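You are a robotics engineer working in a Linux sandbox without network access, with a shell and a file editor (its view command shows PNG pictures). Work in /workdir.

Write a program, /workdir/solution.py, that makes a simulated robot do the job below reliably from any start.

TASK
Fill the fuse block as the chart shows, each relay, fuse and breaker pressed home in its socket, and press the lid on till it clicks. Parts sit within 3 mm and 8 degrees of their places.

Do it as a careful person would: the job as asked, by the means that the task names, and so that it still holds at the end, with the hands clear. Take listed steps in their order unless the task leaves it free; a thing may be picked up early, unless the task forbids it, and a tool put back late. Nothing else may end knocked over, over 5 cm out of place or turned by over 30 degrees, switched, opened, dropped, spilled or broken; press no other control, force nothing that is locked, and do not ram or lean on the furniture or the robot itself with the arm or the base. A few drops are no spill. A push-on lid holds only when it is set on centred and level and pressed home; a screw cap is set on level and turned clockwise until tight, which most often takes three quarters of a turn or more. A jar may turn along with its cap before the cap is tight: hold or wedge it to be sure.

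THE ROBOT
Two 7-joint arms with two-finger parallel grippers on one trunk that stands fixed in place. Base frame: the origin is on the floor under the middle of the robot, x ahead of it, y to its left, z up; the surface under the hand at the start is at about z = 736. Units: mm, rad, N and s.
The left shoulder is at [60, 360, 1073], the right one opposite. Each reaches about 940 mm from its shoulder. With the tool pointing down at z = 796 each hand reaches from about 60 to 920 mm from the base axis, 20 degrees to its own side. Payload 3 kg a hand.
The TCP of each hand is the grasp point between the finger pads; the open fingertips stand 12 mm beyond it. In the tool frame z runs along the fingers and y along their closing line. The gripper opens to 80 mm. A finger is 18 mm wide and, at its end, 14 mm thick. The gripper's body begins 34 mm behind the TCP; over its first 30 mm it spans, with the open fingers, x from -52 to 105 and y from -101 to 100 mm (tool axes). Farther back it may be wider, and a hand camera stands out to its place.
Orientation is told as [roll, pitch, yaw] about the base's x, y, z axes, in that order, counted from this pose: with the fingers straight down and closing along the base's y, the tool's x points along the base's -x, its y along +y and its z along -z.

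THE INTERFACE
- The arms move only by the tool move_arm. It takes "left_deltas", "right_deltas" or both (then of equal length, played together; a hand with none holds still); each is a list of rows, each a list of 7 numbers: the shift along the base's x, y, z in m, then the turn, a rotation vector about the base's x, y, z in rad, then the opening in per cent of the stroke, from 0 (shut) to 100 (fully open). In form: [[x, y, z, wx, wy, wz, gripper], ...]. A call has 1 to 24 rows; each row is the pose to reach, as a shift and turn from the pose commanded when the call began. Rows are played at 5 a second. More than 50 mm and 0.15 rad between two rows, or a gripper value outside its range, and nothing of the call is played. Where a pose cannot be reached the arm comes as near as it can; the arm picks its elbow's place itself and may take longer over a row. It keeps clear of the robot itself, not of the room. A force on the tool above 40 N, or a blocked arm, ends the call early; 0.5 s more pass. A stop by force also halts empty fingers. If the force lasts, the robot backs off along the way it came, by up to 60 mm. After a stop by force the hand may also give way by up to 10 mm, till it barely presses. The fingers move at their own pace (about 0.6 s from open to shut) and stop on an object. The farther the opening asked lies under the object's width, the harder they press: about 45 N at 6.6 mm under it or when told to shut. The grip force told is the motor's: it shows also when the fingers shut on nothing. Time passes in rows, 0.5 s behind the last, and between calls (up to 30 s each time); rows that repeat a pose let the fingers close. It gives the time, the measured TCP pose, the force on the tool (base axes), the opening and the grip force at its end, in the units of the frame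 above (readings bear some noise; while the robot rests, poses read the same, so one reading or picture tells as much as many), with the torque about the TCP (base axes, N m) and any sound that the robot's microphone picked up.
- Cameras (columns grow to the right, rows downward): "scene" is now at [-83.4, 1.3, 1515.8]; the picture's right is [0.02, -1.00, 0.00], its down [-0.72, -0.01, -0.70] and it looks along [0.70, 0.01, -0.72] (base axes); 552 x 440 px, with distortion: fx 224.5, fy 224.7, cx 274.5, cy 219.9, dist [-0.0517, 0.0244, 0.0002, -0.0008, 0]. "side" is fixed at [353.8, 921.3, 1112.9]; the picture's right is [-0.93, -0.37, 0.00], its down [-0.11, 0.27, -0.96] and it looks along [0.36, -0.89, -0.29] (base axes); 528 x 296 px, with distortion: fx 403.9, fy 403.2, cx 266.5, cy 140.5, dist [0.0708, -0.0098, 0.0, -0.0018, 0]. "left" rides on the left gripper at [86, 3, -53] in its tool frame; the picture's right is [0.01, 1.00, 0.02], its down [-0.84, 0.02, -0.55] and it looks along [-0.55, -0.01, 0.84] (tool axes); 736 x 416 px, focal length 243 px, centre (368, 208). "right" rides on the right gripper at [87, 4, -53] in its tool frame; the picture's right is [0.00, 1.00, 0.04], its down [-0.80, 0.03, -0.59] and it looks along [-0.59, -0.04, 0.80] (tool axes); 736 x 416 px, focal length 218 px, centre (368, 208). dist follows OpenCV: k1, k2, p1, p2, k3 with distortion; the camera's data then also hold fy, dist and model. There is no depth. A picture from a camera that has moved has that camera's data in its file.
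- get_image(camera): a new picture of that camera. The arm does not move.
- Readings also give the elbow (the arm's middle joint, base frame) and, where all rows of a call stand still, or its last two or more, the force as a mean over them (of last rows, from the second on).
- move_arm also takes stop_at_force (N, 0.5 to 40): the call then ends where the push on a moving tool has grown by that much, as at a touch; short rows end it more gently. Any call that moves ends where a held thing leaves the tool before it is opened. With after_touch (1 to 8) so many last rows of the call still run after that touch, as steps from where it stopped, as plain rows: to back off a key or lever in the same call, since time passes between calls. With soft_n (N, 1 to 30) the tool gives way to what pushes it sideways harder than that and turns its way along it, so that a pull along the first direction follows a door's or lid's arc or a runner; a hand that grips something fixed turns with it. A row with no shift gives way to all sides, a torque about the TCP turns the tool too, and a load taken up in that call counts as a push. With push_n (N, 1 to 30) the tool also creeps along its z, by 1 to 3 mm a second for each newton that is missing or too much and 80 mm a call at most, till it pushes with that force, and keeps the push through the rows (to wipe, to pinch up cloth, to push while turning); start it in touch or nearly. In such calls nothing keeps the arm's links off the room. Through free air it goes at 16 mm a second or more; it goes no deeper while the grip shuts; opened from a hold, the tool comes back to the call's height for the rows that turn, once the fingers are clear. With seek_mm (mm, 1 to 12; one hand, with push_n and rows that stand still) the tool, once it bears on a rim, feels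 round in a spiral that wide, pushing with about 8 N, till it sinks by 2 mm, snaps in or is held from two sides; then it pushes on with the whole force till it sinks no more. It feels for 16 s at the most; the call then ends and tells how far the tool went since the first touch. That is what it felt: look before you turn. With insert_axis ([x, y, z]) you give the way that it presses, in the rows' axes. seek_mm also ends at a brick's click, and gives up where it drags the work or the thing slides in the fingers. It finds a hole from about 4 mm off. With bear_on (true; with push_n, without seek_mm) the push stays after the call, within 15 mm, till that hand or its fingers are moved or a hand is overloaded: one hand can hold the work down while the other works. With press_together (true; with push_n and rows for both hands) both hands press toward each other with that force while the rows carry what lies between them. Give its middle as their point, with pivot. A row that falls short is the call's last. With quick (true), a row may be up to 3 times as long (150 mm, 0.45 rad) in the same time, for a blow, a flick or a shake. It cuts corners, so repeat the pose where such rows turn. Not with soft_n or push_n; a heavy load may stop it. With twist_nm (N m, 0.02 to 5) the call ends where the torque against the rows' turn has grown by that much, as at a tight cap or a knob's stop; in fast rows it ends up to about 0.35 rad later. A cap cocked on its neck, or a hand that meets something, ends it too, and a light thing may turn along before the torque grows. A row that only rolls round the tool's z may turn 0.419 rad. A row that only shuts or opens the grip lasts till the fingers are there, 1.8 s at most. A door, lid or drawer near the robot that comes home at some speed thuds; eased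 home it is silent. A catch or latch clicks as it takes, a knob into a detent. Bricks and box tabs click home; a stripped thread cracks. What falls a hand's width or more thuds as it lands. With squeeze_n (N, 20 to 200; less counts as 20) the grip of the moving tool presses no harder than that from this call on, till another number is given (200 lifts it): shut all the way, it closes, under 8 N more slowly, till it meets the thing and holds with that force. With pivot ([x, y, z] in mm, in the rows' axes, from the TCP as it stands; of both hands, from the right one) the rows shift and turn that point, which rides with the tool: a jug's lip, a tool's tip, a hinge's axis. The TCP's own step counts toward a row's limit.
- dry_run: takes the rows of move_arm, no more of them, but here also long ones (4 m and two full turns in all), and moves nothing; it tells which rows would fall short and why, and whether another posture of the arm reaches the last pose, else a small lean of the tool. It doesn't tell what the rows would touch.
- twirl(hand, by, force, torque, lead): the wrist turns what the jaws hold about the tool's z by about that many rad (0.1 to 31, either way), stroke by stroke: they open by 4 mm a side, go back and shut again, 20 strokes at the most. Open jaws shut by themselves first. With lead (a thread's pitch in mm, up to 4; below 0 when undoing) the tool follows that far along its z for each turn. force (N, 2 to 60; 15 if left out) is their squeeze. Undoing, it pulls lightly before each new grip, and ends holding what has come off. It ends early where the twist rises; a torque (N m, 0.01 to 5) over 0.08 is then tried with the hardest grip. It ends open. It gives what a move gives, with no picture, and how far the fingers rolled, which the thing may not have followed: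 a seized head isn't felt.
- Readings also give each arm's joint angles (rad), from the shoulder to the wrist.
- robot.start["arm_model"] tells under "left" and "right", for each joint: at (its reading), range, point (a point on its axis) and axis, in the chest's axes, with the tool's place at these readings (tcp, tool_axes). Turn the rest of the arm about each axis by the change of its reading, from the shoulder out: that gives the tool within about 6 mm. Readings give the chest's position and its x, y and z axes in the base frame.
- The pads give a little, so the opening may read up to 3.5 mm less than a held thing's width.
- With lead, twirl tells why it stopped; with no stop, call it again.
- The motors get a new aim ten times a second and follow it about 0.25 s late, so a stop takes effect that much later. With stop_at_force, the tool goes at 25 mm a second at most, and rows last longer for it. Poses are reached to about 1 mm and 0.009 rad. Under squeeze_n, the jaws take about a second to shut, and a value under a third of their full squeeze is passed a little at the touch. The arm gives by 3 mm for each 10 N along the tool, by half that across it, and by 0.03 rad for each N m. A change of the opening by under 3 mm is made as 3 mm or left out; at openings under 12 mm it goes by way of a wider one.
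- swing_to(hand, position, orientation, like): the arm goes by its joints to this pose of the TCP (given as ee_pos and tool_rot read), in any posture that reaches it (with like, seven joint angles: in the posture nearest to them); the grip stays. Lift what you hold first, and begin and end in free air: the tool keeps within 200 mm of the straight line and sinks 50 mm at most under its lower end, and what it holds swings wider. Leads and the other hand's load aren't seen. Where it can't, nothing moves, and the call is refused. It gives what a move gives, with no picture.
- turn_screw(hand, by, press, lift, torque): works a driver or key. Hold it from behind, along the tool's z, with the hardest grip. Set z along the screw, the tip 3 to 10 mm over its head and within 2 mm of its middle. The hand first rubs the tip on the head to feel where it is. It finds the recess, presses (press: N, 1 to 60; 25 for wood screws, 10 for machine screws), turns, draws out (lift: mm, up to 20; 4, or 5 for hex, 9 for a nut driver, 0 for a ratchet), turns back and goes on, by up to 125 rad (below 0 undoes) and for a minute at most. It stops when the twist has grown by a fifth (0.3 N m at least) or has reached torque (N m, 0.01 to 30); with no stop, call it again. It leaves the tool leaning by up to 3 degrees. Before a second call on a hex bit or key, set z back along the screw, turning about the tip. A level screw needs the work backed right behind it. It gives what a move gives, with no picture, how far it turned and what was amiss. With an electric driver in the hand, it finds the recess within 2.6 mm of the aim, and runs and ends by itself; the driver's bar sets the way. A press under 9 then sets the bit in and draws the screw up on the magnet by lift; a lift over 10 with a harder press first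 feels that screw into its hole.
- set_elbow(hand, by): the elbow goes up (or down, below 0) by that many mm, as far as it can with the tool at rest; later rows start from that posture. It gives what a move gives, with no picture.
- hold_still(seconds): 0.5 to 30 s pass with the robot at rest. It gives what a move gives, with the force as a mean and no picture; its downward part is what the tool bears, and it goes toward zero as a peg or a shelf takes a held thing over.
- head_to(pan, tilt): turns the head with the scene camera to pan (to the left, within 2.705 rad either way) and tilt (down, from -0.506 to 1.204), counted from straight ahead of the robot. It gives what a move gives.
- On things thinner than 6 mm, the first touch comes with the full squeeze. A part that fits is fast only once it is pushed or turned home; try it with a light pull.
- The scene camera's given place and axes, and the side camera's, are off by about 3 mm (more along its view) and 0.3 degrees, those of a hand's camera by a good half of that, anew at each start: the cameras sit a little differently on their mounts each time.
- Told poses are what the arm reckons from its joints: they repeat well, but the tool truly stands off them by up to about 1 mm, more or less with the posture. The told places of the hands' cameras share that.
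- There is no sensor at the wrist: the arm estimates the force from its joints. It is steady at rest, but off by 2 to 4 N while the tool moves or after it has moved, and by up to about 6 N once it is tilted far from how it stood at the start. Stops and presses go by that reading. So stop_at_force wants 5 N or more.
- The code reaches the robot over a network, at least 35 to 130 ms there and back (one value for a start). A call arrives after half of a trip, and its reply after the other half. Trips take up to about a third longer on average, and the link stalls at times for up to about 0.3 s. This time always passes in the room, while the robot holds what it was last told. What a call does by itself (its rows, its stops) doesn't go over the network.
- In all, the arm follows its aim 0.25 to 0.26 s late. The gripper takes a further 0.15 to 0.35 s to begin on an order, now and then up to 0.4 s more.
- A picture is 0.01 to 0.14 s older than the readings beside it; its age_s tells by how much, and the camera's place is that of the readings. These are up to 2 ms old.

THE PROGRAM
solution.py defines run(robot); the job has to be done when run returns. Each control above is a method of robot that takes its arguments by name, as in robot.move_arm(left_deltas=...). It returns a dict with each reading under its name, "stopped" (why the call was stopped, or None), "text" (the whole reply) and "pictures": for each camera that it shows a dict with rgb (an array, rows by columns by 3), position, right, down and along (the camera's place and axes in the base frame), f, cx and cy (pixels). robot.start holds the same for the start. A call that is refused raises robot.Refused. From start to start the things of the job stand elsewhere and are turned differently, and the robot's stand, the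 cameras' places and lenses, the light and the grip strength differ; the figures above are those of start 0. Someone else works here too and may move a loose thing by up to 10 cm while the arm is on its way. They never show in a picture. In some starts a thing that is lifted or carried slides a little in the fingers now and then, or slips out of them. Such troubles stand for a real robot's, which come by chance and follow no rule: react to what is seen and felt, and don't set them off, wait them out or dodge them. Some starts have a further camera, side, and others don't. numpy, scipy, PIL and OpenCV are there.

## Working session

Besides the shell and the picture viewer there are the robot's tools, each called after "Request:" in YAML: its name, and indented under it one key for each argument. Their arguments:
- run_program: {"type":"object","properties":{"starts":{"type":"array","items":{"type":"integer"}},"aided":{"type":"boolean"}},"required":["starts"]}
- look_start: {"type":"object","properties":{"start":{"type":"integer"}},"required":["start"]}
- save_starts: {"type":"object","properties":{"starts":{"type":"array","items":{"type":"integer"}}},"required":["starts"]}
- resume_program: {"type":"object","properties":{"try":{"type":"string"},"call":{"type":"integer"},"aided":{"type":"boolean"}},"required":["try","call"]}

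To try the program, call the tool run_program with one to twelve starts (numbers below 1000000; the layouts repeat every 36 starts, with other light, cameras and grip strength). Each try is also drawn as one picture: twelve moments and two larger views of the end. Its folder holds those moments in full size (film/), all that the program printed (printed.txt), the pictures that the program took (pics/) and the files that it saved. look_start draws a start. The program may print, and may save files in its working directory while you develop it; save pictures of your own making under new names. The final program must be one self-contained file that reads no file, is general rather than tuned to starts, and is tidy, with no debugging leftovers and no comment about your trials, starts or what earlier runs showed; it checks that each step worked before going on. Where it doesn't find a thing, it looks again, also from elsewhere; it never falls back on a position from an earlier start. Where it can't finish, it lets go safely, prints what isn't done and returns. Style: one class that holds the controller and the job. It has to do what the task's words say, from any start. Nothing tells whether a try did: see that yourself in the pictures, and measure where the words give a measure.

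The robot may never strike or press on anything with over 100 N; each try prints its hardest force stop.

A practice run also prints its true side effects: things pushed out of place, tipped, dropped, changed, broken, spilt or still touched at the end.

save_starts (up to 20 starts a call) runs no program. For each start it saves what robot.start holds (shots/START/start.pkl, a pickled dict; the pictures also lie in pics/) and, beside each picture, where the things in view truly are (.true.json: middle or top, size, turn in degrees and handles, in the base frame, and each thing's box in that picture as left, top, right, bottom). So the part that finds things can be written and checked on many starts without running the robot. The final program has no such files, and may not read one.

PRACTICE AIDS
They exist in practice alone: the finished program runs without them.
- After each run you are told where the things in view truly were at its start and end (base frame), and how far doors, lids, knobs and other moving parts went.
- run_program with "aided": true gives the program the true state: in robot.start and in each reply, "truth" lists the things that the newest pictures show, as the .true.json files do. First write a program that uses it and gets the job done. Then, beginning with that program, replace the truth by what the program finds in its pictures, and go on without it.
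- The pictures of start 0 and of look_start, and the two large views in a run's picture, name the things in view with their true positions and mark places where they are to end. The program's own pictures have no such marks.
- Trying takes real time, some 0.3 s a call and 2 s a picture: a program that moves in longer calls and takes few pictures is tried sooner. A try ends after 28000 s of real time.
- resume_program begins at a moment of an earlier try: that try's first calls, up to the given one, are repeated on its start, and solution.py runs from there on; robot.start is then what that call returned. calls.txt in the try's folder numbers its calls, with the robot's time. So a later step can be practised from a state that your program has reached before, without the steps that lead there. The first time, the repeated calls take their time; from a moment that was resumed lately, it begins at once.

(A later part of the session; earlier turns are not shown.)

View /workdir/v/sc0.png

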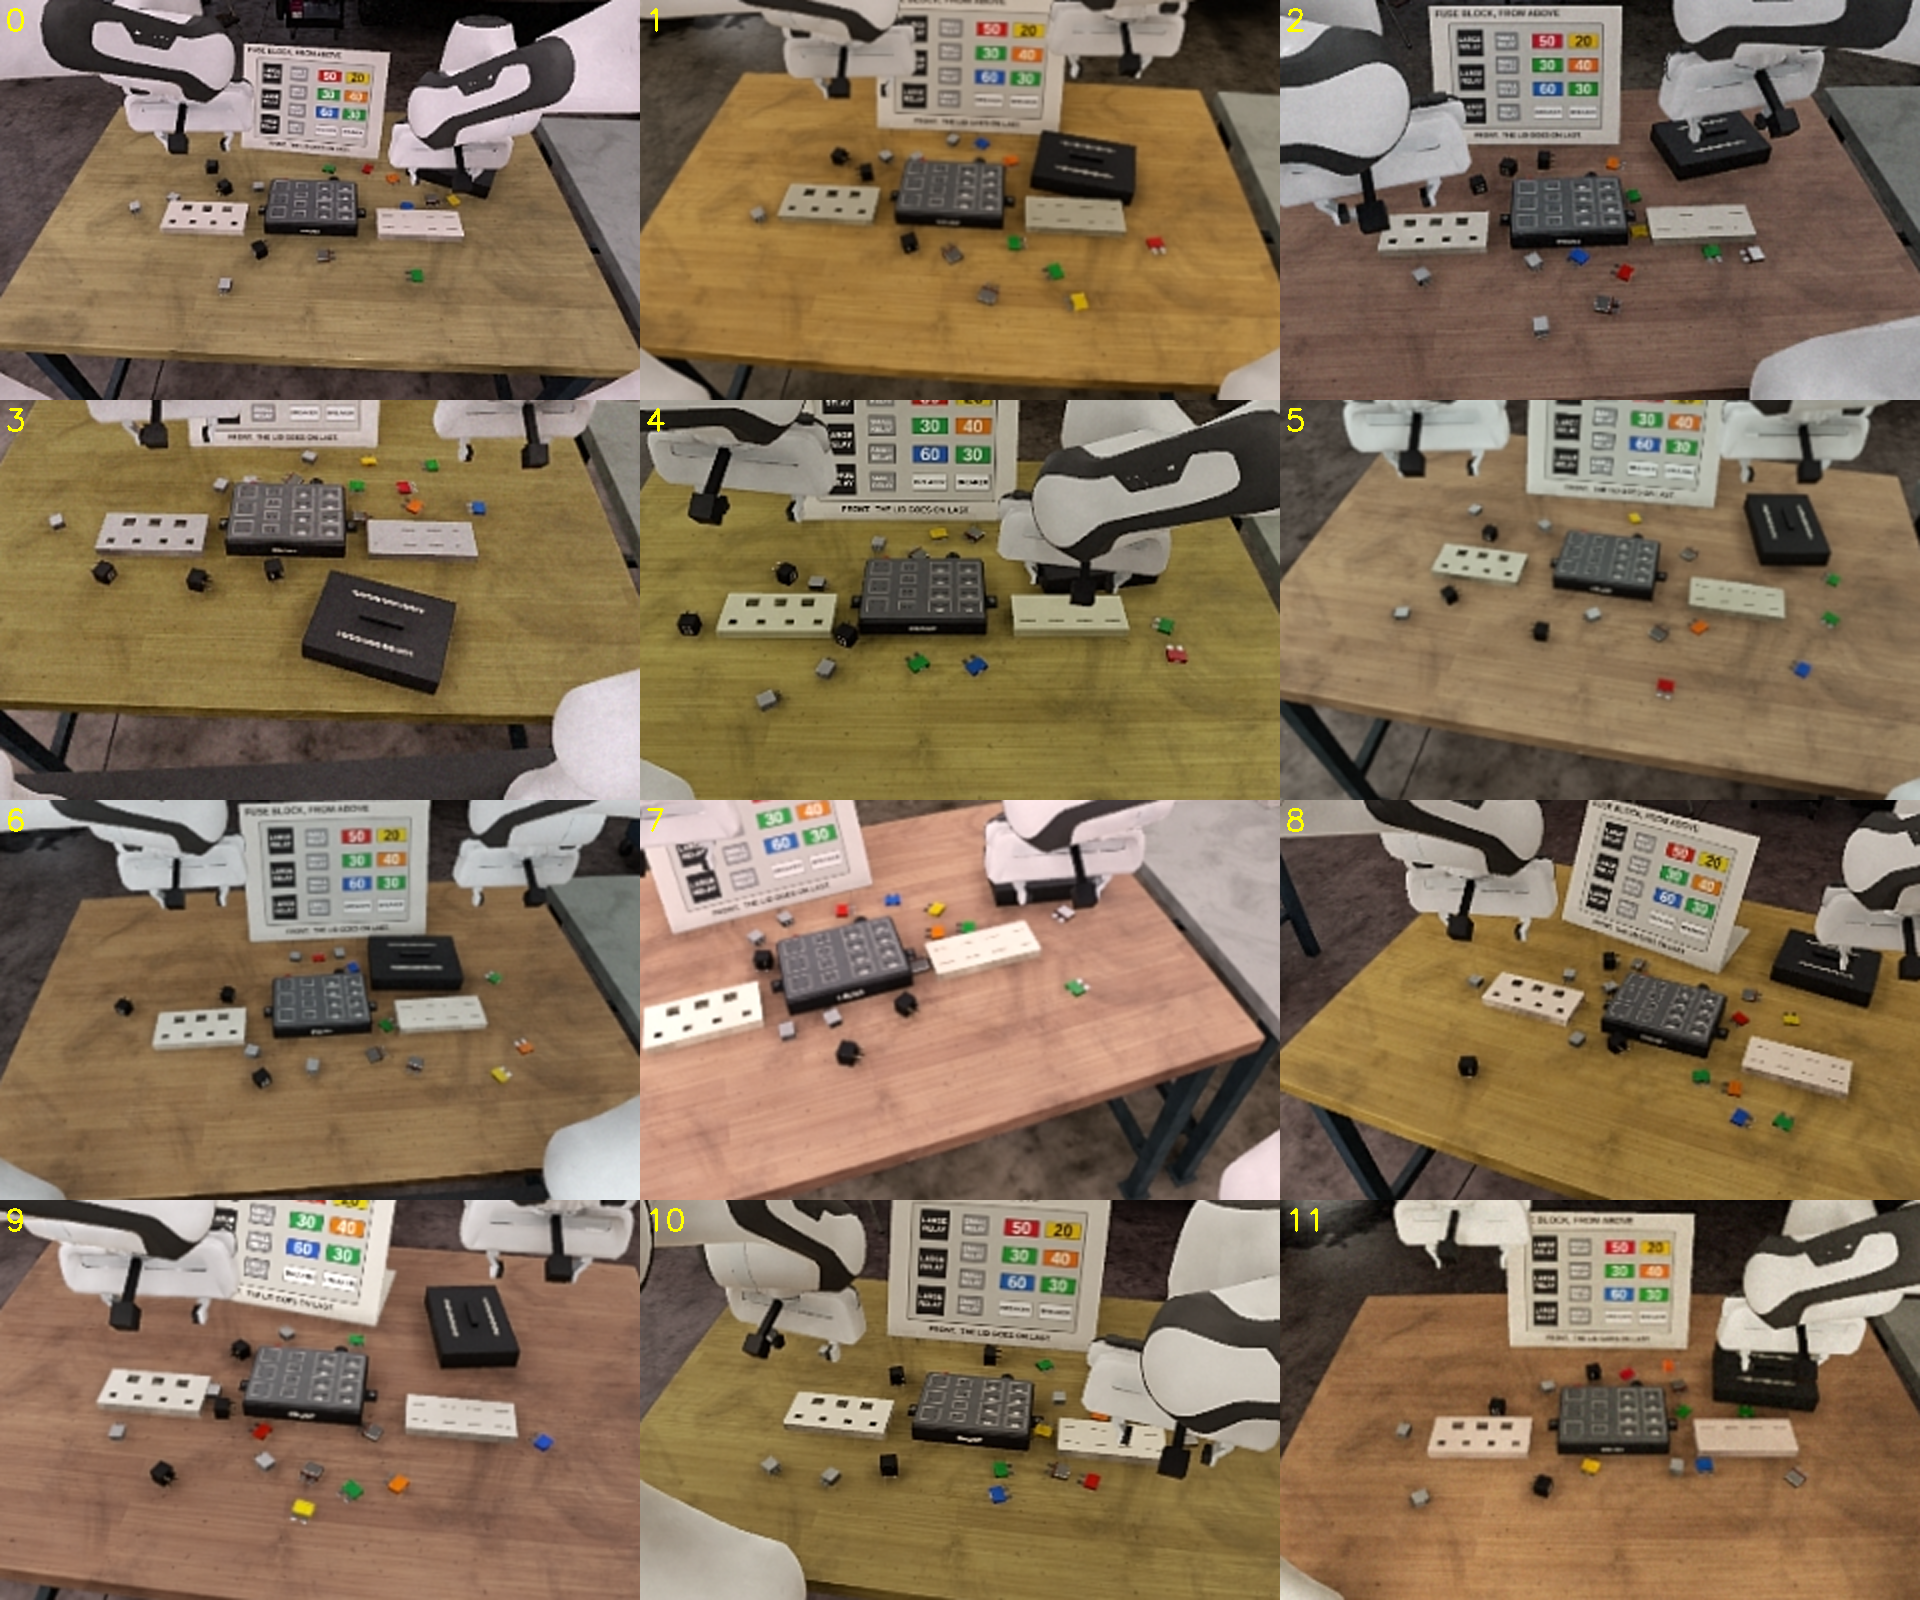

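View /workdir/v/a.png

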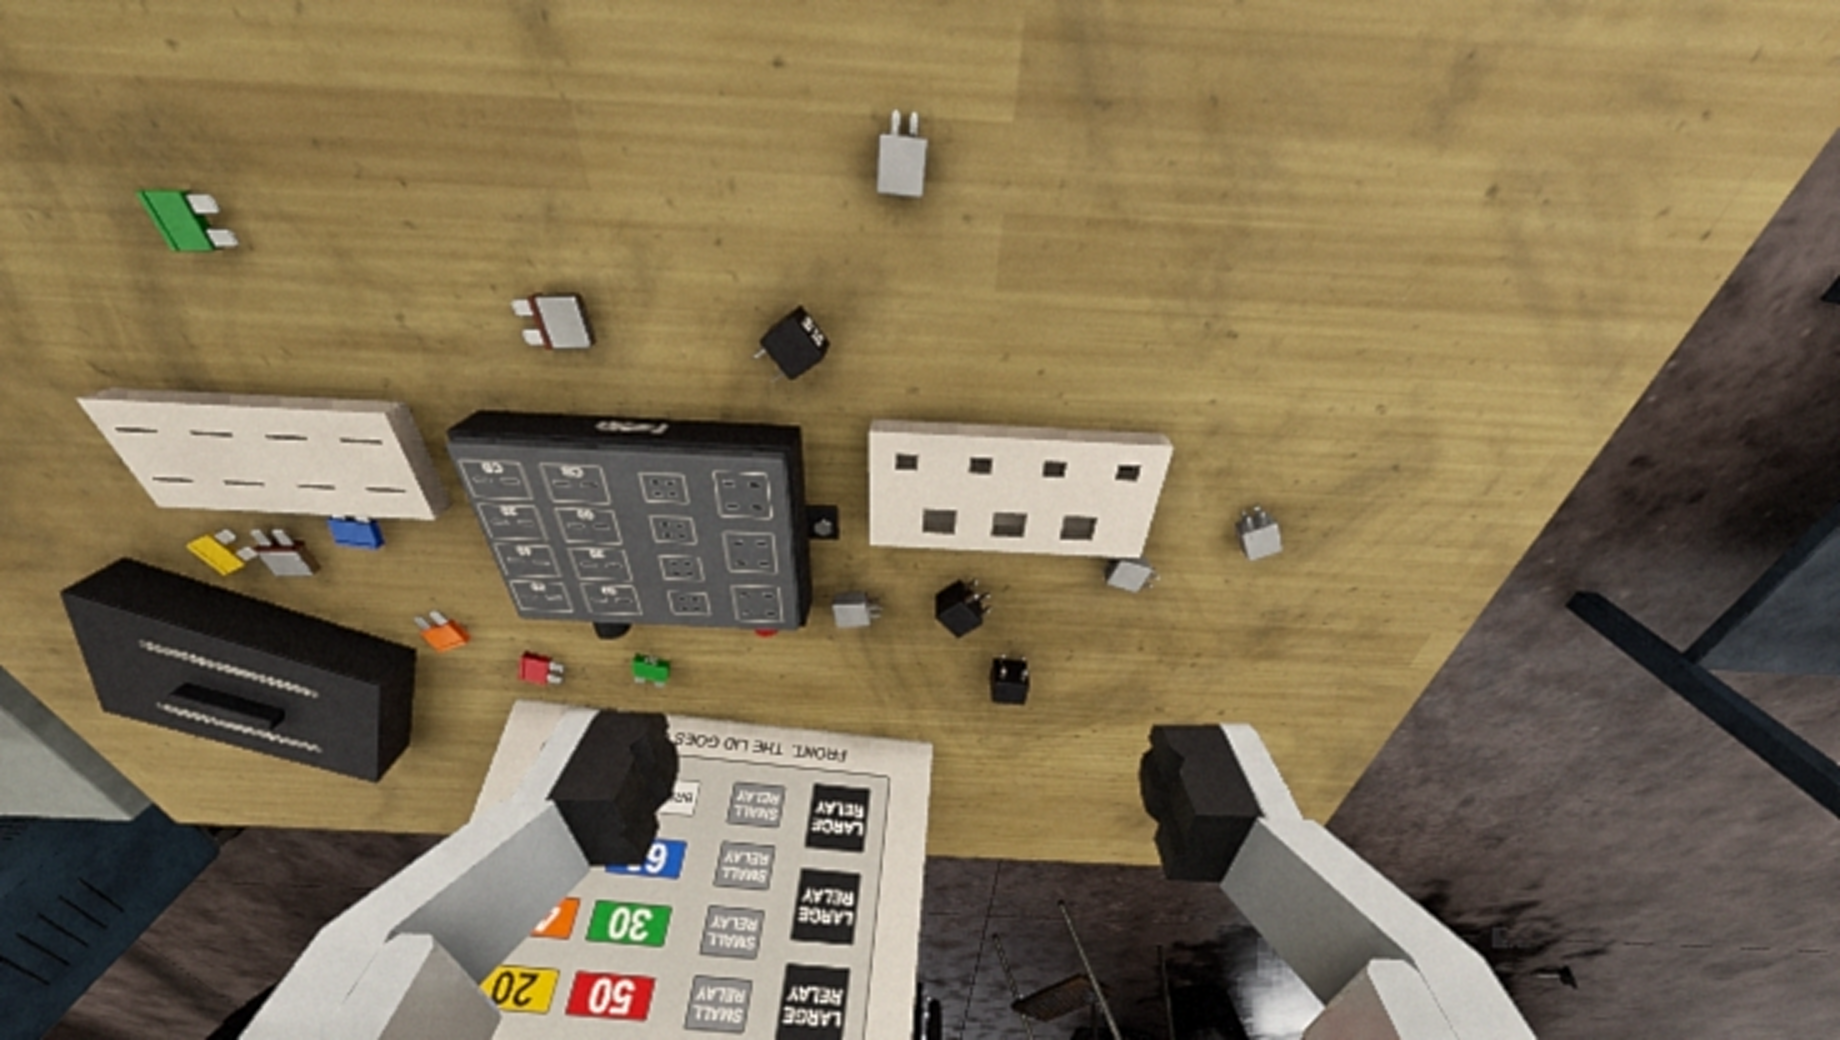

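View /workdir/v/sc1.png

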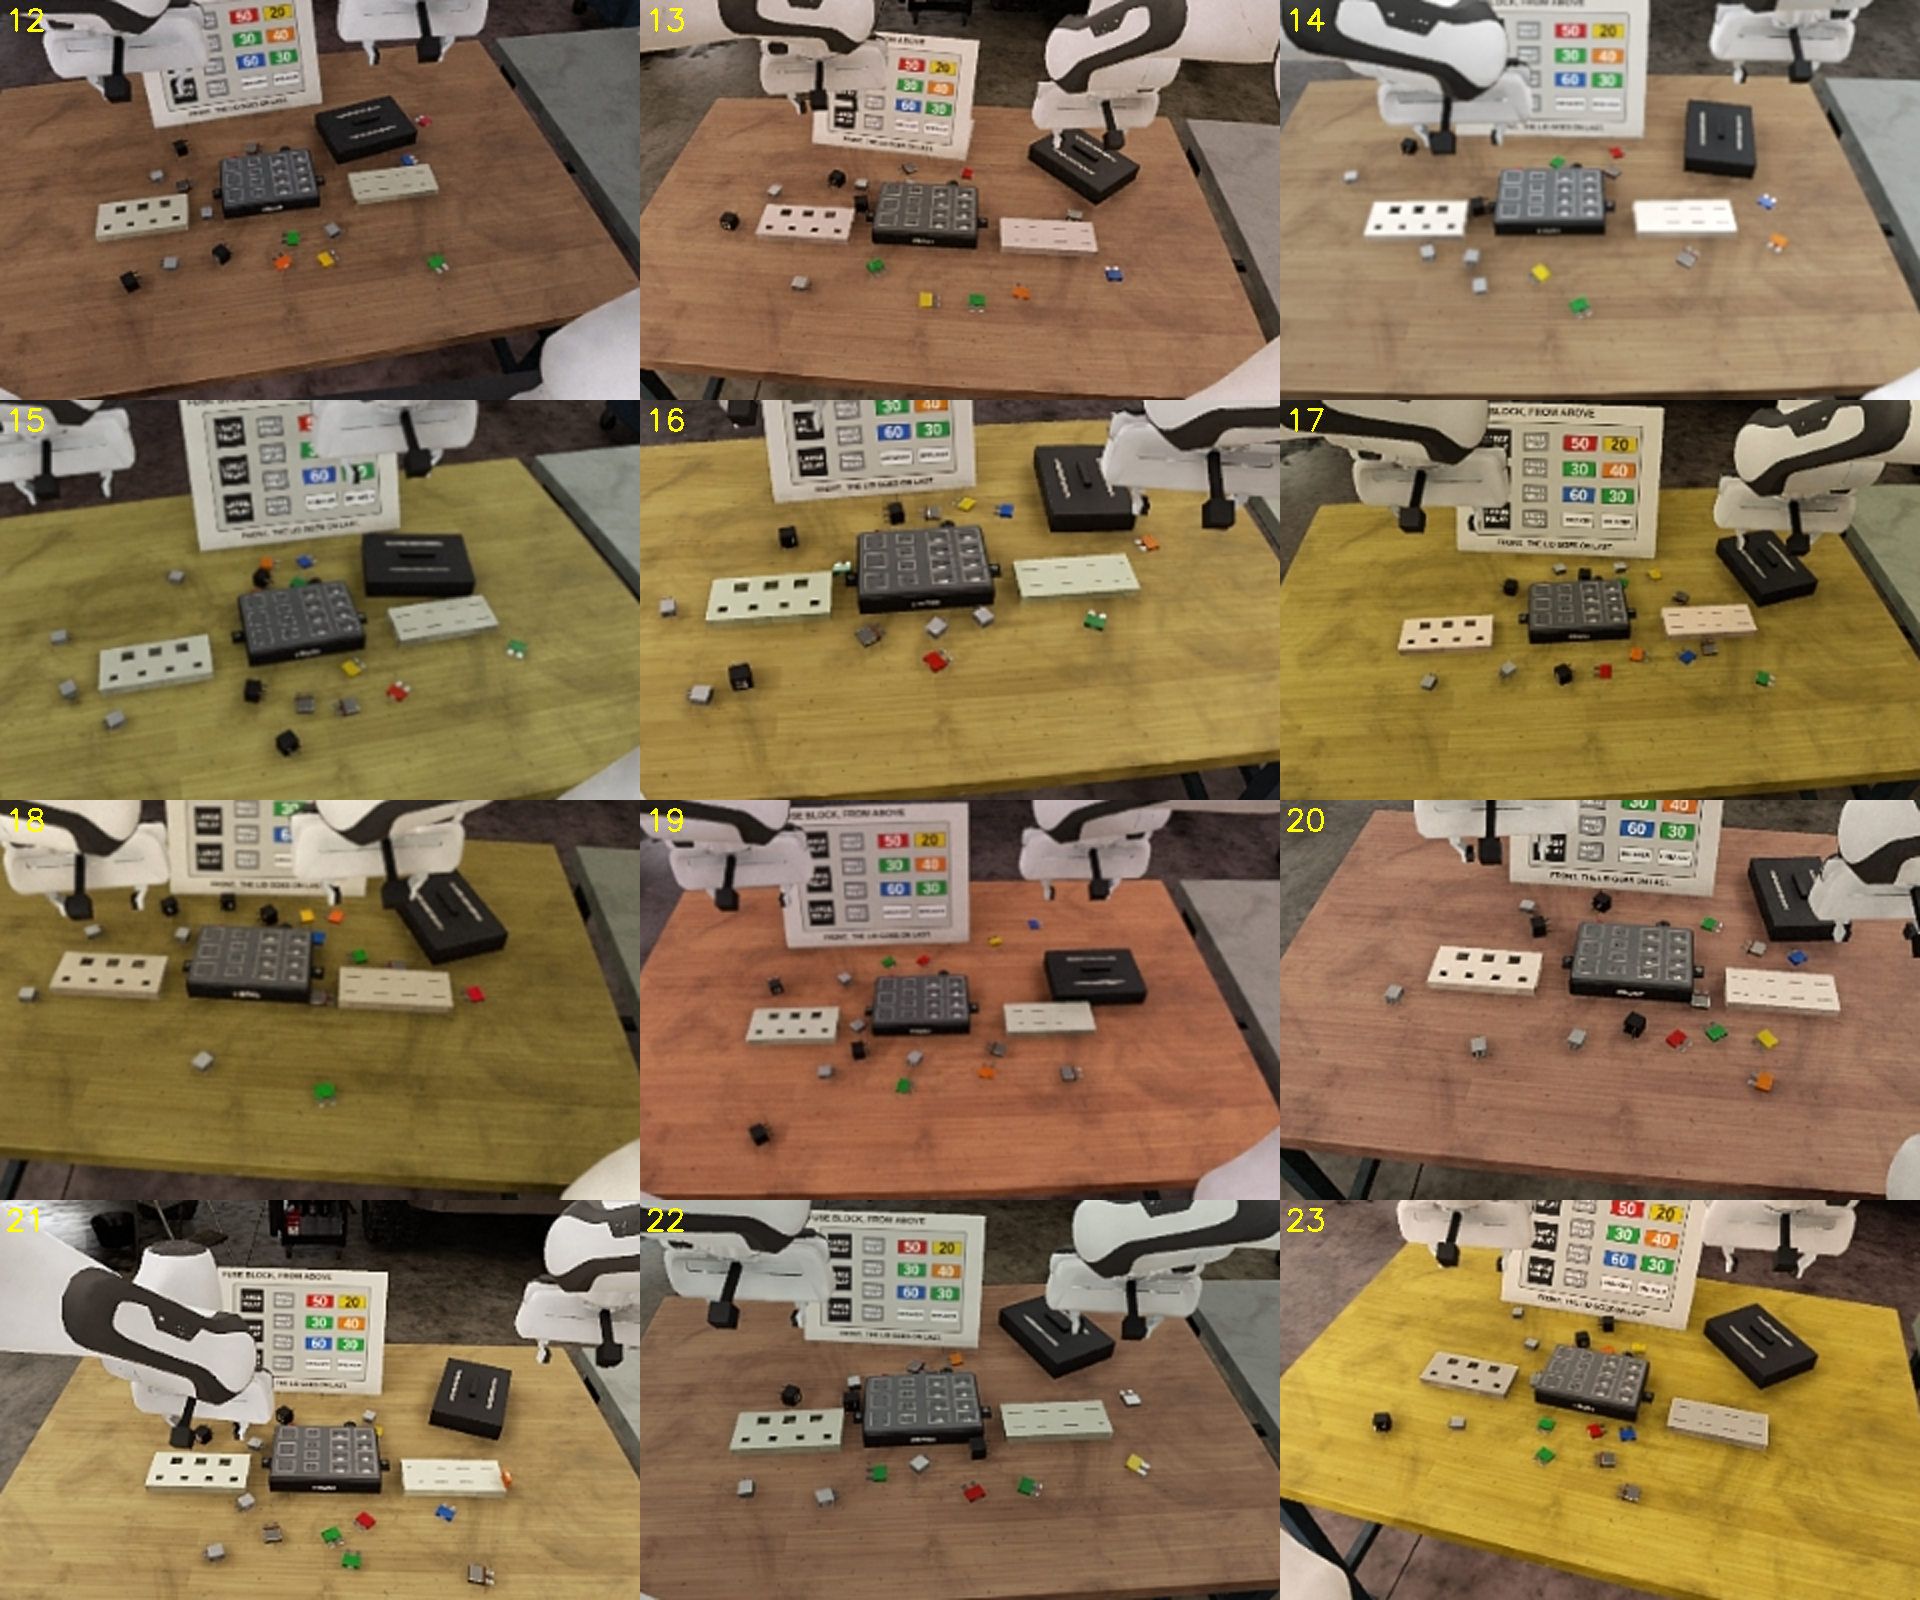

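View /workdir/v/sc2.png

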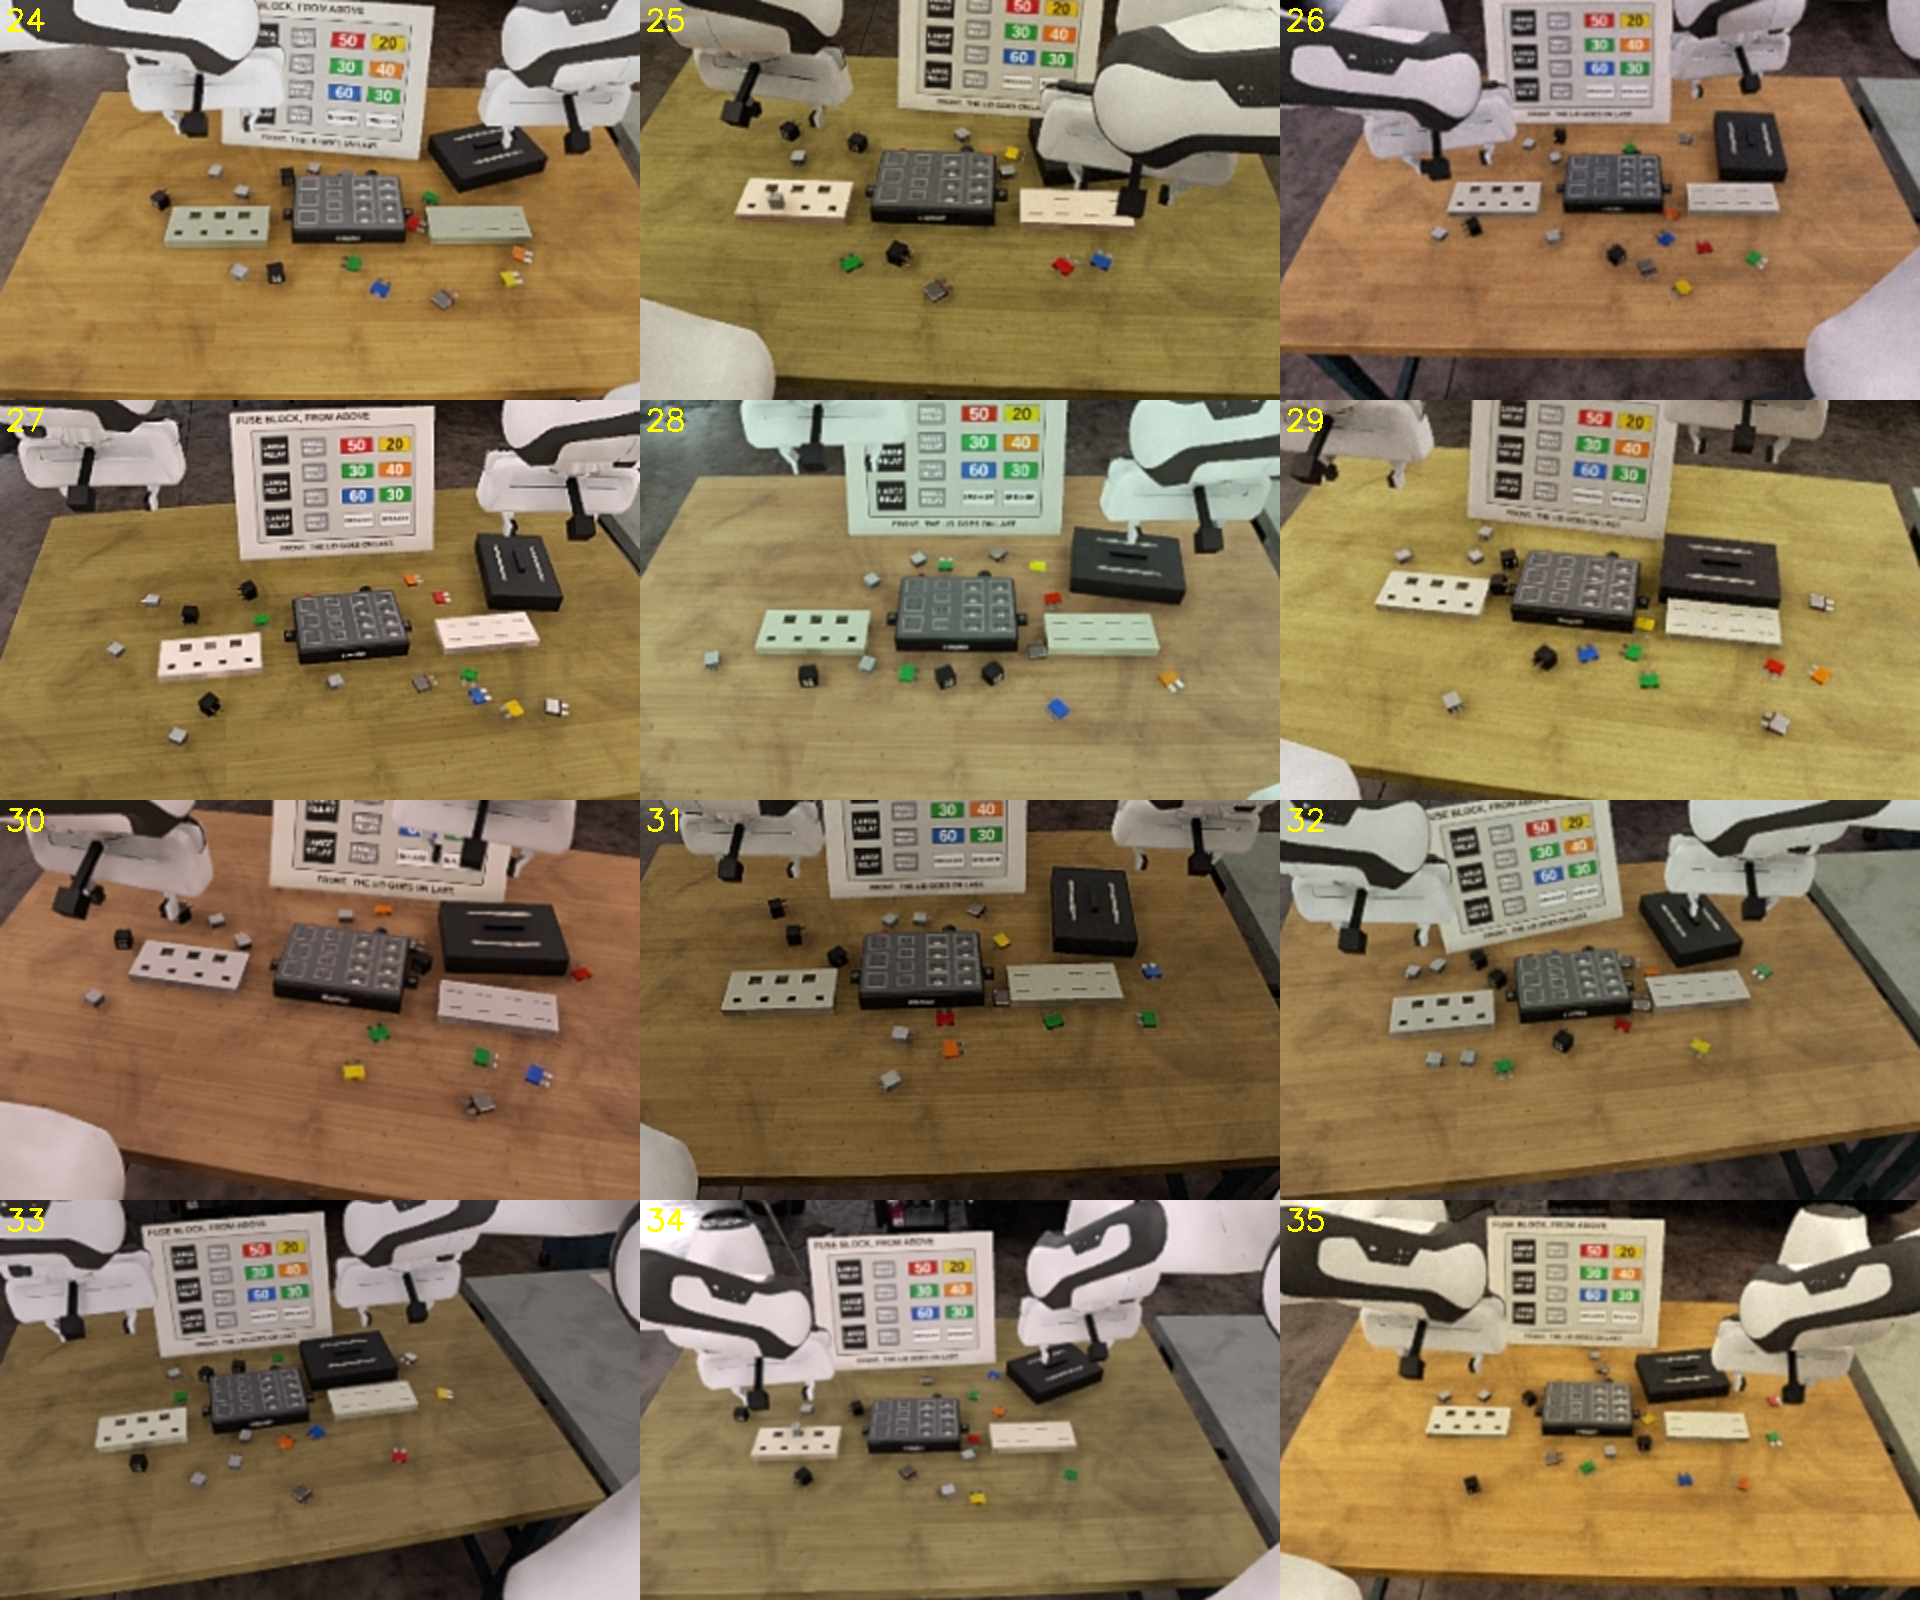

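```bash
cd /workdir; cat > tr.py <<'E'
import json,glob,pickle,numpy as np
def truth(s):
    out=[]
    for f in sorted(glob.glob(f'shots/{s}/pics/*.true.json')):
        for t in json.load(open(f))['things']:
            if not any(o['name']==t['name'] and o.get('centre')==t.get('centre') for o in out): out.append(t)
    return out
E
python3 -c "
from tr import *
import collections
names=collections.Counter()
for s in range(36):
    T=truth(s); st=pickle.load(open(f'shots/{s}/start.pkl','rb'))
    d={}
    for t in T:
        names[t['name']]+=1
        n=t['name'].split()[-1] if 'fuse' in t['name'] else t['name']
        d.setdefault(n,set()).add((tuple(int(x) for x in t['size']),t['tilt'],int(t['foot_top_z'][1]-t['foot_top_z'][0])))
    lid=[t for t in T if 'lid' in t['name']][0]
    P=np.array([t['centre'] for t in T if 'lid' not in t['name']])
    print(s,len(T),list(st['pictures'])[3:],lid['centre'],lid['yaw'],lid['size'],P.min(0)[:2],P.max(0)[:2],[round(st['pictures'][c]['f']) for c in ('left','right','scene')],st['pictures']['left']['rgb'].shape)
    if s<6: print('   ',d)
print(names)
"
```

```text
0 16 ['side'] [866.0, -378.0, 766.0] 63.0 [217.0, 154.0, 59.0] [ 466. -347.] [867. 441.] [243, 218, 224] (416, 736, 3)
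    {'large relay': {((29, 29, 38), 90, 30)}, 'small relay': {((24, 16, 37), 90, 16)}, 'fuse': {((31, 9, 36), 87, 11)}, 'circuit breaker': {((31, 12, 41), 91, 12)}, 'lid': {((217, 154, 59), 0, 59)}}
1 16 ['side'] [707.0, -269.0, 772.0] -105.0 [219.0, 155.0, 59.0] [ 369. -383.] [812. 428.] [198, 198, 246] (416, 736, 3)
    {'large relay': {((30, 30, 38), 90, 30)}, 'small relay': {((24, 16, 37), 90, 16)}, 'fuse': {((31, 9, 36), 87, 11)}, 'circuit breaker': {((32, 12, 42), 91, 12)}, 'lid': {((219, 155, 59), 0, 59)}}
2 16 ['side'] [796.0, -607.0, 761.0] 90.0 [220.0, 156.0, 59.0] [ 436. -540.] [855. 154.] [227, 230, 281] (416, 736, 3)
    {'large relay': {((30, 30, 38), 90, 30)}, 'small relay': {((24, 16, 37), 90, 16)}, 'fuse': {((31, 9, 36), 87, 11)}, 'circuit breaker': {((32, 12, 42), 91, 12)}, 'lid': {((220, 156, 59), 0, 60)}}
3 16 ['side'] [367.0, -149.0, 778.0] 69.0 [220.0, 157.0, 60.0] [ 490. -384.] [822. 452.] [218, 218, 262] (416, 736, 3)
    {'large relay': {((30, 30, 38), 90, 30)}, 'small relay': {((24, 16, 37), 90, 17)}, 'fuse': {((31, 9, 36), 87, 11)}, 'circuit breaker': {((32, 12, 42), 84, 24), ((32, 12, 42), 91, 12)}, 'lid': {((220, 157, 60), 0, 60)}}
4 16 ['side'] [809.0, -125.0, 763.0] -71.0 [217.0, 154.0, 59.0] [ 398. -273.] [854. 560.] [218, 195, 300] (416, 736, 3)
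    {'large relay': {((29, 29, 38), 90, 29)}, 'small relay': {((24, 16, 37), 90, 16)}, 'fuse': {((31, 9, 36), 87, 11)}, 'circuit breaker': {((32, 12, 41), 91, 13)}, 'lid': {((217, 154, 59), 0, 59)}}
5 16 ['side'] [813.0, -415.0, 758.0] 179.0 [195.0, 138.0, 53.0] [ 421. -480.] [897. 360.] [231, 231, 274] (416, 736, 3)
    {'large relay': {((26, 26, 34), 90, 27)}, 'small relay': {((21, 14, 33), 90, 15)}, 'fuse': {((27, 8, 32), 87, 10)}, 'circuit breaker': {((28, 10, 37), 91, 11)}, 'lid': {((195, 138, 53), 0, 53)}}
6 16 ['side'] [688.0, -253.0, 772.0] 87.0 [205.0, 145.0, 55.0] [ 380. -442.] [747. 400.] [222, 204, 230] (416, 736, 3)
7 16 ['side'] [903.0, -295.0, 766.0] 91.0 [221.0, 157.0, 60.0] [ 483. -313.] [875. 287.] [216, 200, 294] (416, 736, 3)
8 16 ['side'] [911.0, -298.0, 760.0] -109.0 [200.0, 142.0, 54.0] [ 516. -214.] [890. 414.] [228, 236, 299] (416, 736, 3)
9 16 ['side'] [854.0, -169.0, 768.0] -172.0 [193.0, 137.0, 52.0] [ 430. -269.] [817. 405.] [213, 202, 321] (416, 736, 3)
10 16 ['side'] [891.0, -23.0, 764.0] 88.0 [213.0, 151.0, 58.0] [ 440. -108.] [873. 644.] [217, 234, 295] (416, 736, 3)
11 16 ['side'] [751.0, -302.0, 773.0] -96.0 [210.0, 149.0, 57.0] [ 409. -327.] [791. 427.] [213, 221, 261] (416, 736, 3)
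12 16 ['side'] [743.0, -200.0, 767.0] 105.0 [192.0, 137.0, 52.0] [ 377. -344.] [775. 278.] [223, 243, 245] (416, 736, 3)
13 16 ['side'] [848.0, -445.0, 763.0] -145.0 [216.0, 153.0, 58.0] [ 466. -419.] [864. 365.] [198, 222, 255] (416, 736, 3)
14 16 ['side'] [832.0, -312.0, 762.0] -10.0 [205.0, 146.0, 56.0] [ 409. -382.] [816. 476.] [212, 219, 273] (416, 736, 3)
15 16 ['side'] [735.0, -382.0, 767.0] -100.0 [202.0, 144.0, 55.0] [ 382. -497.] [807. 287.] [196, 242, 294] (416, 736, 3)
16 16 ['side'] [916.0, -184.0, 774.0] 8.0 [220.0, 156.0, 59.0] [ 386. -295.] [862. 513.] [196, 222, 314] (416, 736, 3)
17 16 ['side'] [847.0, -337.0, 774.0] -159.0 [193.0, 137.0, 52.0] [ 504. -288.] [837. 316.] [224, 239, 271] (416, 736, 3)
18 16 ['side'] [770.0, -408.0, 767.0] -169.0 [213.0, 152.0, 58.0] [ 394. -403.] [858. 373.] [219, 200, 294] (416, 736, 3)
19 16 ['side'] [683.0, -343.0, 767.0] -90.0 [191.0, 136.0, 52.0] [ 342. -253.] [887. 338.] [234, 200, 256] (416, 736, 3)
20 16 ['side'] [787.0, -419.0, 771.0] 0.0 [206.0, 147.0, 56.0] [ 382. -383.] [791. 328.] [197, 213, 295] (416, 736, 3)
21 16 ['side'] [917.0, -223.0, 764.0] -13.0 [218.0, 155.0, 59.0] [ 418. -266.] [828. 364.] [205, 244, 261] (416, 736, 3)
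22 16 ['side'] [936.0, -159.0, 768.0] -147.0 [223.0, 158.0, 60.0] [ 454. -303.] [840. 397.] [196, 236, 274] (416, 736, 3)
23 16 ['side'] [848.0, -257.0, 775.0] 34.0 [204.0, 145.0, 55.0] [432.  -2.] [905. 473.] [199, 227, 263] (416, 736, 3)
24 16 ['side'] [822.0, -365.0, 766.0] 108.0 [217.0, 154.0, 59.0] [ 447. -376.] [796. 333.] [243, 244, 268] (416, 736, 3)
25 15 ['side'] [835.0, 7.0, 768.0] -68.0 [218.0, 155.0, 59.0] [441. -72.] [820. 608.] [220, 230, 296] (416, 736, 3)
26 16 ['side'] [731.0, -495.0, 764.0] -15.0 [209.0, 149.0, 57.0] [ 386. -393.] [864. 222.] [209, 225, 247] (416, 736, 3)
27 16 ['side'] [819.0, -408.0, 764.0] 177.0 [198.0, 141.0, 54.0] [ 429. -399.] [807. 376.] [245, 234, 285] (416, 736, 3)
28 16 ['side'] [708.0, -343.0, 776.0] 79.0 [211.0, 150.0, 57.0] [ 390. -366.] [757. 417.] [229, 202, 278] (416, 736, 3)
29 16 ['side'] [770.0, -53.0, 771.0] 93.0 [210.0, 149.0, 57.0] [ 400. -242.] [800. 536.] [242, 197, 305] (416, 736, 3)
30 16 ['side'] [827.0, -24.0, 763.0] -75.0 [205.0, 146.0, 56.0] [ 478. -165.] [865. 612.] [240, 226, 330] (416, 736, 3)
31 16 ['side'] [806.0, -209.0, 760.0] -1.0 [218.0, 155.0, 59.0] [ 384. -313.] [802. 428.] [197, 227, 287] (416, 736, 3)
32 16 ['side'] [907.0, -251.0, 767.0] -161.0 [217.0, 154.0, 59.0] [ 497. -394.] [810. 346.] [223, 226, 269] (416, 736, 3)
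33 16 ['side'] [815.0, -267.0, 778.0] -88.0 [210.0, 149.0, 57.0] [ 449. -469.] [866. 218.] [212, 199, 243] (416, 736, 3)
34 16 ['side'] [866.0, -379.0, 776.0] 110.0 [197.0, 140.0, 53.0] [ 514. -323.] [899. 373.] [198, 220, 249] (416, 736, 3)
35 16 ['side'] [817.0, -131.0, 765.0] 105.0 [192.0, 136.0, 52.0] [ 449. -349.] [876. 409.] [212, 212, 246] (416, 736, 3)
Counter({'small relay': 144, 'large relay': 108, 'green fuse': 72, 'circuit breaker': 71, 'red fuse': 36, 'blue fuse': 36, 'yellow fuse': 36, 'orange fuse': 36, 'fuse block lid': 36})
```

```bash
cd /workdir; mkdir -p exp; cat > exp/base0.py <<'E'
import numpy as np, time, pickle
from scipy.spatial.transform import Rotation as Rot
R0=np.diag([-1.,1,-1])
def rv(v): return Rot.from_rotvec(v).as_matrix()
def Rz(a): return rv([0,0,a])
def Ry(a): return rv([0,a,0])
def Rx(a): return rv([a,0,0])
D=np.radians
class B:
    def __init__(s,robot):
        s.r=robot; s.s=robot.start; s.g={h:min(100,s.s[h+'_opening']/0.8) if s.s[h+'_grip_force']<5 else 0 for h in('left','right')}
    def pose(s,h):
        return np.array(s.s[h+'_ee_pos']),Rot.from_euler('xyz',s.s[h+'_tool_rot']).as_matrix()@R0
    def go(s,h,p=None,R=None,g=None,step=40,rs=0.14,hold=0,**kw):
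        if g is not None: s.g[h]=g/0.8
        for it in range(4):
            p0,Rc=s.pose(h)
            dp=np.zeros(3) if p is None else np.array(p)-p0
            w=np.zeros(3) if R is None else Rot.from_matrix(R@Rc.T).as_rotvec()
            n=max(1,int(np.ceil(max(np.linalg.norm(dp)/step,np.linalg.norm(w)/rs))))
            rows=[[*(dp*k/n/1000),*(w*k/n),s.g[h]] for k in range(1,n+1)]
            rows+=[rows[-1]]*hold
            s.s=s.r.move_arm(**{h+'_deltas':[[float(x) for x in r] for r in rows[:24]]},**kw)
            if s.s['stopped']: print('STOP',s.s['stopped'])
            if n<=24 or s.s['stopped']: break
        return s.s
    def swing(s,h,p,R,like=None):
        kw={} if like is None else {'like':[float(x) for x in like]}
        s.s=s.r.swing_to(hand=h,position=[float(x) for x in p],orientation=[float(x) for x in Rot.from_matrix(R@R0.T).as_euler('xyz')],**kw)
        return s.s
    def pic(s,c):
        r=s.r.get_image(camera=c); s.last=r
        return r['pictures'][c]
E
cat exp/base0.py - > solution.py <<'E'
def run(robot):
    b=B(robot)
    print([k for k in robot.start], robot.start.get('truth'))
    print(dir(robot))
    t=time.time()
    r=b.go('left',[600,20,900],Ry(D(15))@R0); print(time.time()-t,list(r),list(r['pictures']),r['text'])
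    t=time.time();b.pic('left'); print(time.time()-t,list(b.last),b.last['text'])
    r=b.go('left',[680,20,830],Ry(D(10))@R0); print(r['text'])
    b.pic('left')
    r=b.go('left',[680,-60,830],Ry(D(10))@R0)
    b.pic('left')
    r=b.go('left',[580,110,800],R0);b.pic('left')
    r=b.go('left',[570,-29,790],R0);b.pic('left')
    r=b.go('left',[480,185,790],R0);b.pic('left')
    r=b.go('right',[515,-218,790],R0);b.pic('right')
    r=b.go('left',[480,185,1000],R0)
    r=b.go('right',[480,-60,1000],R0)
    # look at the right hand from the left one
    R=np.array([[0,0,1.],[1,0,0],[0,-1,0]]).T; R[:,1]=np.cross(R[:,2],R[:,0])
    R=Rx(D(-30))@R
    print(robot.dry_run(left_deltas=[[0.5,0,0,0,0,0,100]]))
    t=time.time();r=b.swing('left',[480,140,1000],R); print(time.time()-t,r['text'])
    b.pic('left');b.pic('side')
    r=b.go('right',[480,-0,1000],Rz(D(90))@R0);b.pic('left');b.pic('side')
    r=b.go('right',[480,40,1030],Rz(D(90))@R0,g=20);b.pic('left');b.pic('right')
    r=b.go('right',g=0);b.pic('left');b.pic('right');print(r['text'])
    b.pic('scene')
E
```

```text
(no output)
```

Request:
run_program:
  starts: [0]
  aided: true

```text
start 0: the program crashed; ended at 15 s after 18 calls; force stops 0; side effects: none; picture: runs/003_start0/film.png
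truly, at the start (base frame, mm): large relay middle [849.0, 274.0, 751.0], turned 176.0 degrees; large relay middle [568.0, 115.0, 751.0], turned -56.0 degrees; large relay middle [770.0, 231.0, 751.0], turned 131.0 degrees; small relay middle [699.0, 441.0, 744.0], turned 116.0 degrees; small relay middle [739.0, 359.0, 744.0], turned -18.0 degrees; small relay middle [466.0, 185.0, 744.0], turned 85.0 degrees; small relay middle [782.0, 147.0, 744.0], turned 6.0 degrees; red fuse middle [865.0, -140.0, 740.0], turned -23.0 degrees; green fuse middle [867.0, -44.0, 740.0], turned -108.0 degrees; blue fuse middle [711.0, -232.0, 740.0], turned 82.0 degrees; circuit breaker middle [737.0, -300.0, 742.0], turned 92.0 degrees; yellow fuse middle [737.0, -347.0, 740.0], turned 24.0 degrees; orange fuse middle [819.0, -212.0, 740.0], turned 112.0 degrees; green fuse middle [503.0, -218.0, 740.0], turned 0.0 degrees; circuit breaker middle [556.0, -29.0, 742.0], turned -178.0 degrees; fuse block lid middle [866.0, -378.0, 766.0], turned 63.0 degrees
truly, at the end (base frame, mm): large relay middle [849.0, 274.0, 751.0], turned 176.0 degrees; large relay middle [568.0, 115.0, 751.0], turned -56.0 degrees; large relay middle [770.0, 231.0, 751.0], turned 131.0 degrees; small relay middle [699.0, 441.0, 744.0], turned 116.0 degrees; small relay middle [739.0, 359.0, 744.0], turned -18.0 degrees; small relay middle [466.0, 185.0, 744.0], turned 85.0 degrees; small relay middle [782.0, 147.0, 744.0], turned 6.0 degrees; red fuse middle [865.0, -140.0, 740.0], turned -23.0 degrees; green fuse middle [867.0, -44.0, 740.0], turned -108.0 degrees; blue fuse middle [711.0, -232.0, 740.0], turned 82.0 degrees; circuit breaker middle [737.0, -300.0, 742.0], turned 92.0 degrees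; yellow fuse middle [737.0, -347.0, 740.0], turned 24.0 degrees; orange fuse middle [819.0, -212.0, 740.0], turned 112.0 degrees; green fuse middle [503.0, -218.0, 740.0], turned 0.0 degrees; circuit breaker middle [556.0, -29.0, 742.0], turned -178.0 degrees; fuse block lid middle [866.0, -378.0, 766.0], turned 63.0 degrees
ize': [24.0, 16.0, 37.0], 'yaw': 85.0, 'tilt': 90, 'foot_top_z': [736.0, 752.0]}, {'name': 'small relay', 'centre': [782.0, 147.0, 744.0], 'size': [24.0, 16.0, 37.0], 'yaw': 6.0, 'tilt': 90, 'foot_top_z': [736.0, 752.0]}, {'name': 'red fuse', 'centre': [865.0, -140.0, 740.0], 'size': [31.0, 9.0, 36.0], 'yaw': -23.0, 'tilt': 87, 'foot_top_z': [735.0, 746.0]}, {'name': 'green fuse', 'centre': [867.0, -44.0, 740.0], 'size': [31.0, 9.0, 36.0], 'yaw': -108.0, 'tilt': 87, 'foot_top_z': [735.0, 746.0]}, {'name': 'blue fuse', 'centre': [711.0, -232.0, 740.0], 'size': [31.0, 9.0, 36.0], 'yaw': 82.0, 'tilt': 87, 'foot_top_z': [735.0, 746.0]}, {'name': 'circuit breaker', 'centre': [737.0, -300.0, 742.0], 'size': [31.0, 12.0, 41.0], 'yaw': 92.0, 'tilt': 91, 'foot_top_z': [736.0, 748.0]}, {'name': 'yellow fuse', 'centre': [737.0, -347.0, 740.0], 'size': [31.0, 9.0, 36.0], 'yaw': 24.0, 'tilt': 87, 'foot_top_z': [735.0, 746.0]}, {'name': 'orange fuse', 'centre': [819.0, -212.0, 740.0], 'size': [31.0, 9.0, 36.0], 'yaw': 112.0, 'tilt': 87, 'foot_top_z': [735.0, 746.0]}, {'name': 'green fuse', 'centre': [503.0, -218.0, 740.0], 'size': [31.0, 9.0, 36.0], 'yaw': 0.0, 'tilt': 87, 'foot_top_z': [735.0, 746.0]}, {'name': 'circuit breaker', 'centre': [556.0, -29.0, 742.0], 'size': [31.0, 12.0, 41.0], 'yaw': -178.0, 'tilt': 91, 'foot_top_z': [736.0, 748.0]}, {'name': 'fuse block lid', 'centre': [866.0, -378.0, 766.0], 'size': [217.0, 154.0, 59.0], 'yaw': 63.0, 'tilt': 0, 'foot_top_z':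 [736.0, 795.0]}], 'pictures': {}}
Traceback (most recent call last):
  File "solution.py", line 55, in run
    t=time.time();r=b.swing('left',[480,140,1000],R); print(time.time()-t,r['text'])
                    ~~~~~~~^^^^^^^^^^^^^^^^^^^^^^^^^
  File "solution.py", line 29, in swing
    s.s=s.r.swing_to(hand=h,position=[float(x) for x in p],orientation=[float(x) for x in Rot.from_matrix(R@R0.T).as_euler('xyz')],**kw)
        ~~~~~~~~~~~~^^^^^^^^^^^^^^^^^^^^^^^^^^^^^^^^^^^^^^^^^^^^^^^^^^^^^^^^^^^^^^^^^^^^^^^^^^^^^^^^^^^^^^^^^^^^^^^^^^^^^^^^^^^^^^^^^^^^
Refused: it found no way there; nothing moved
```

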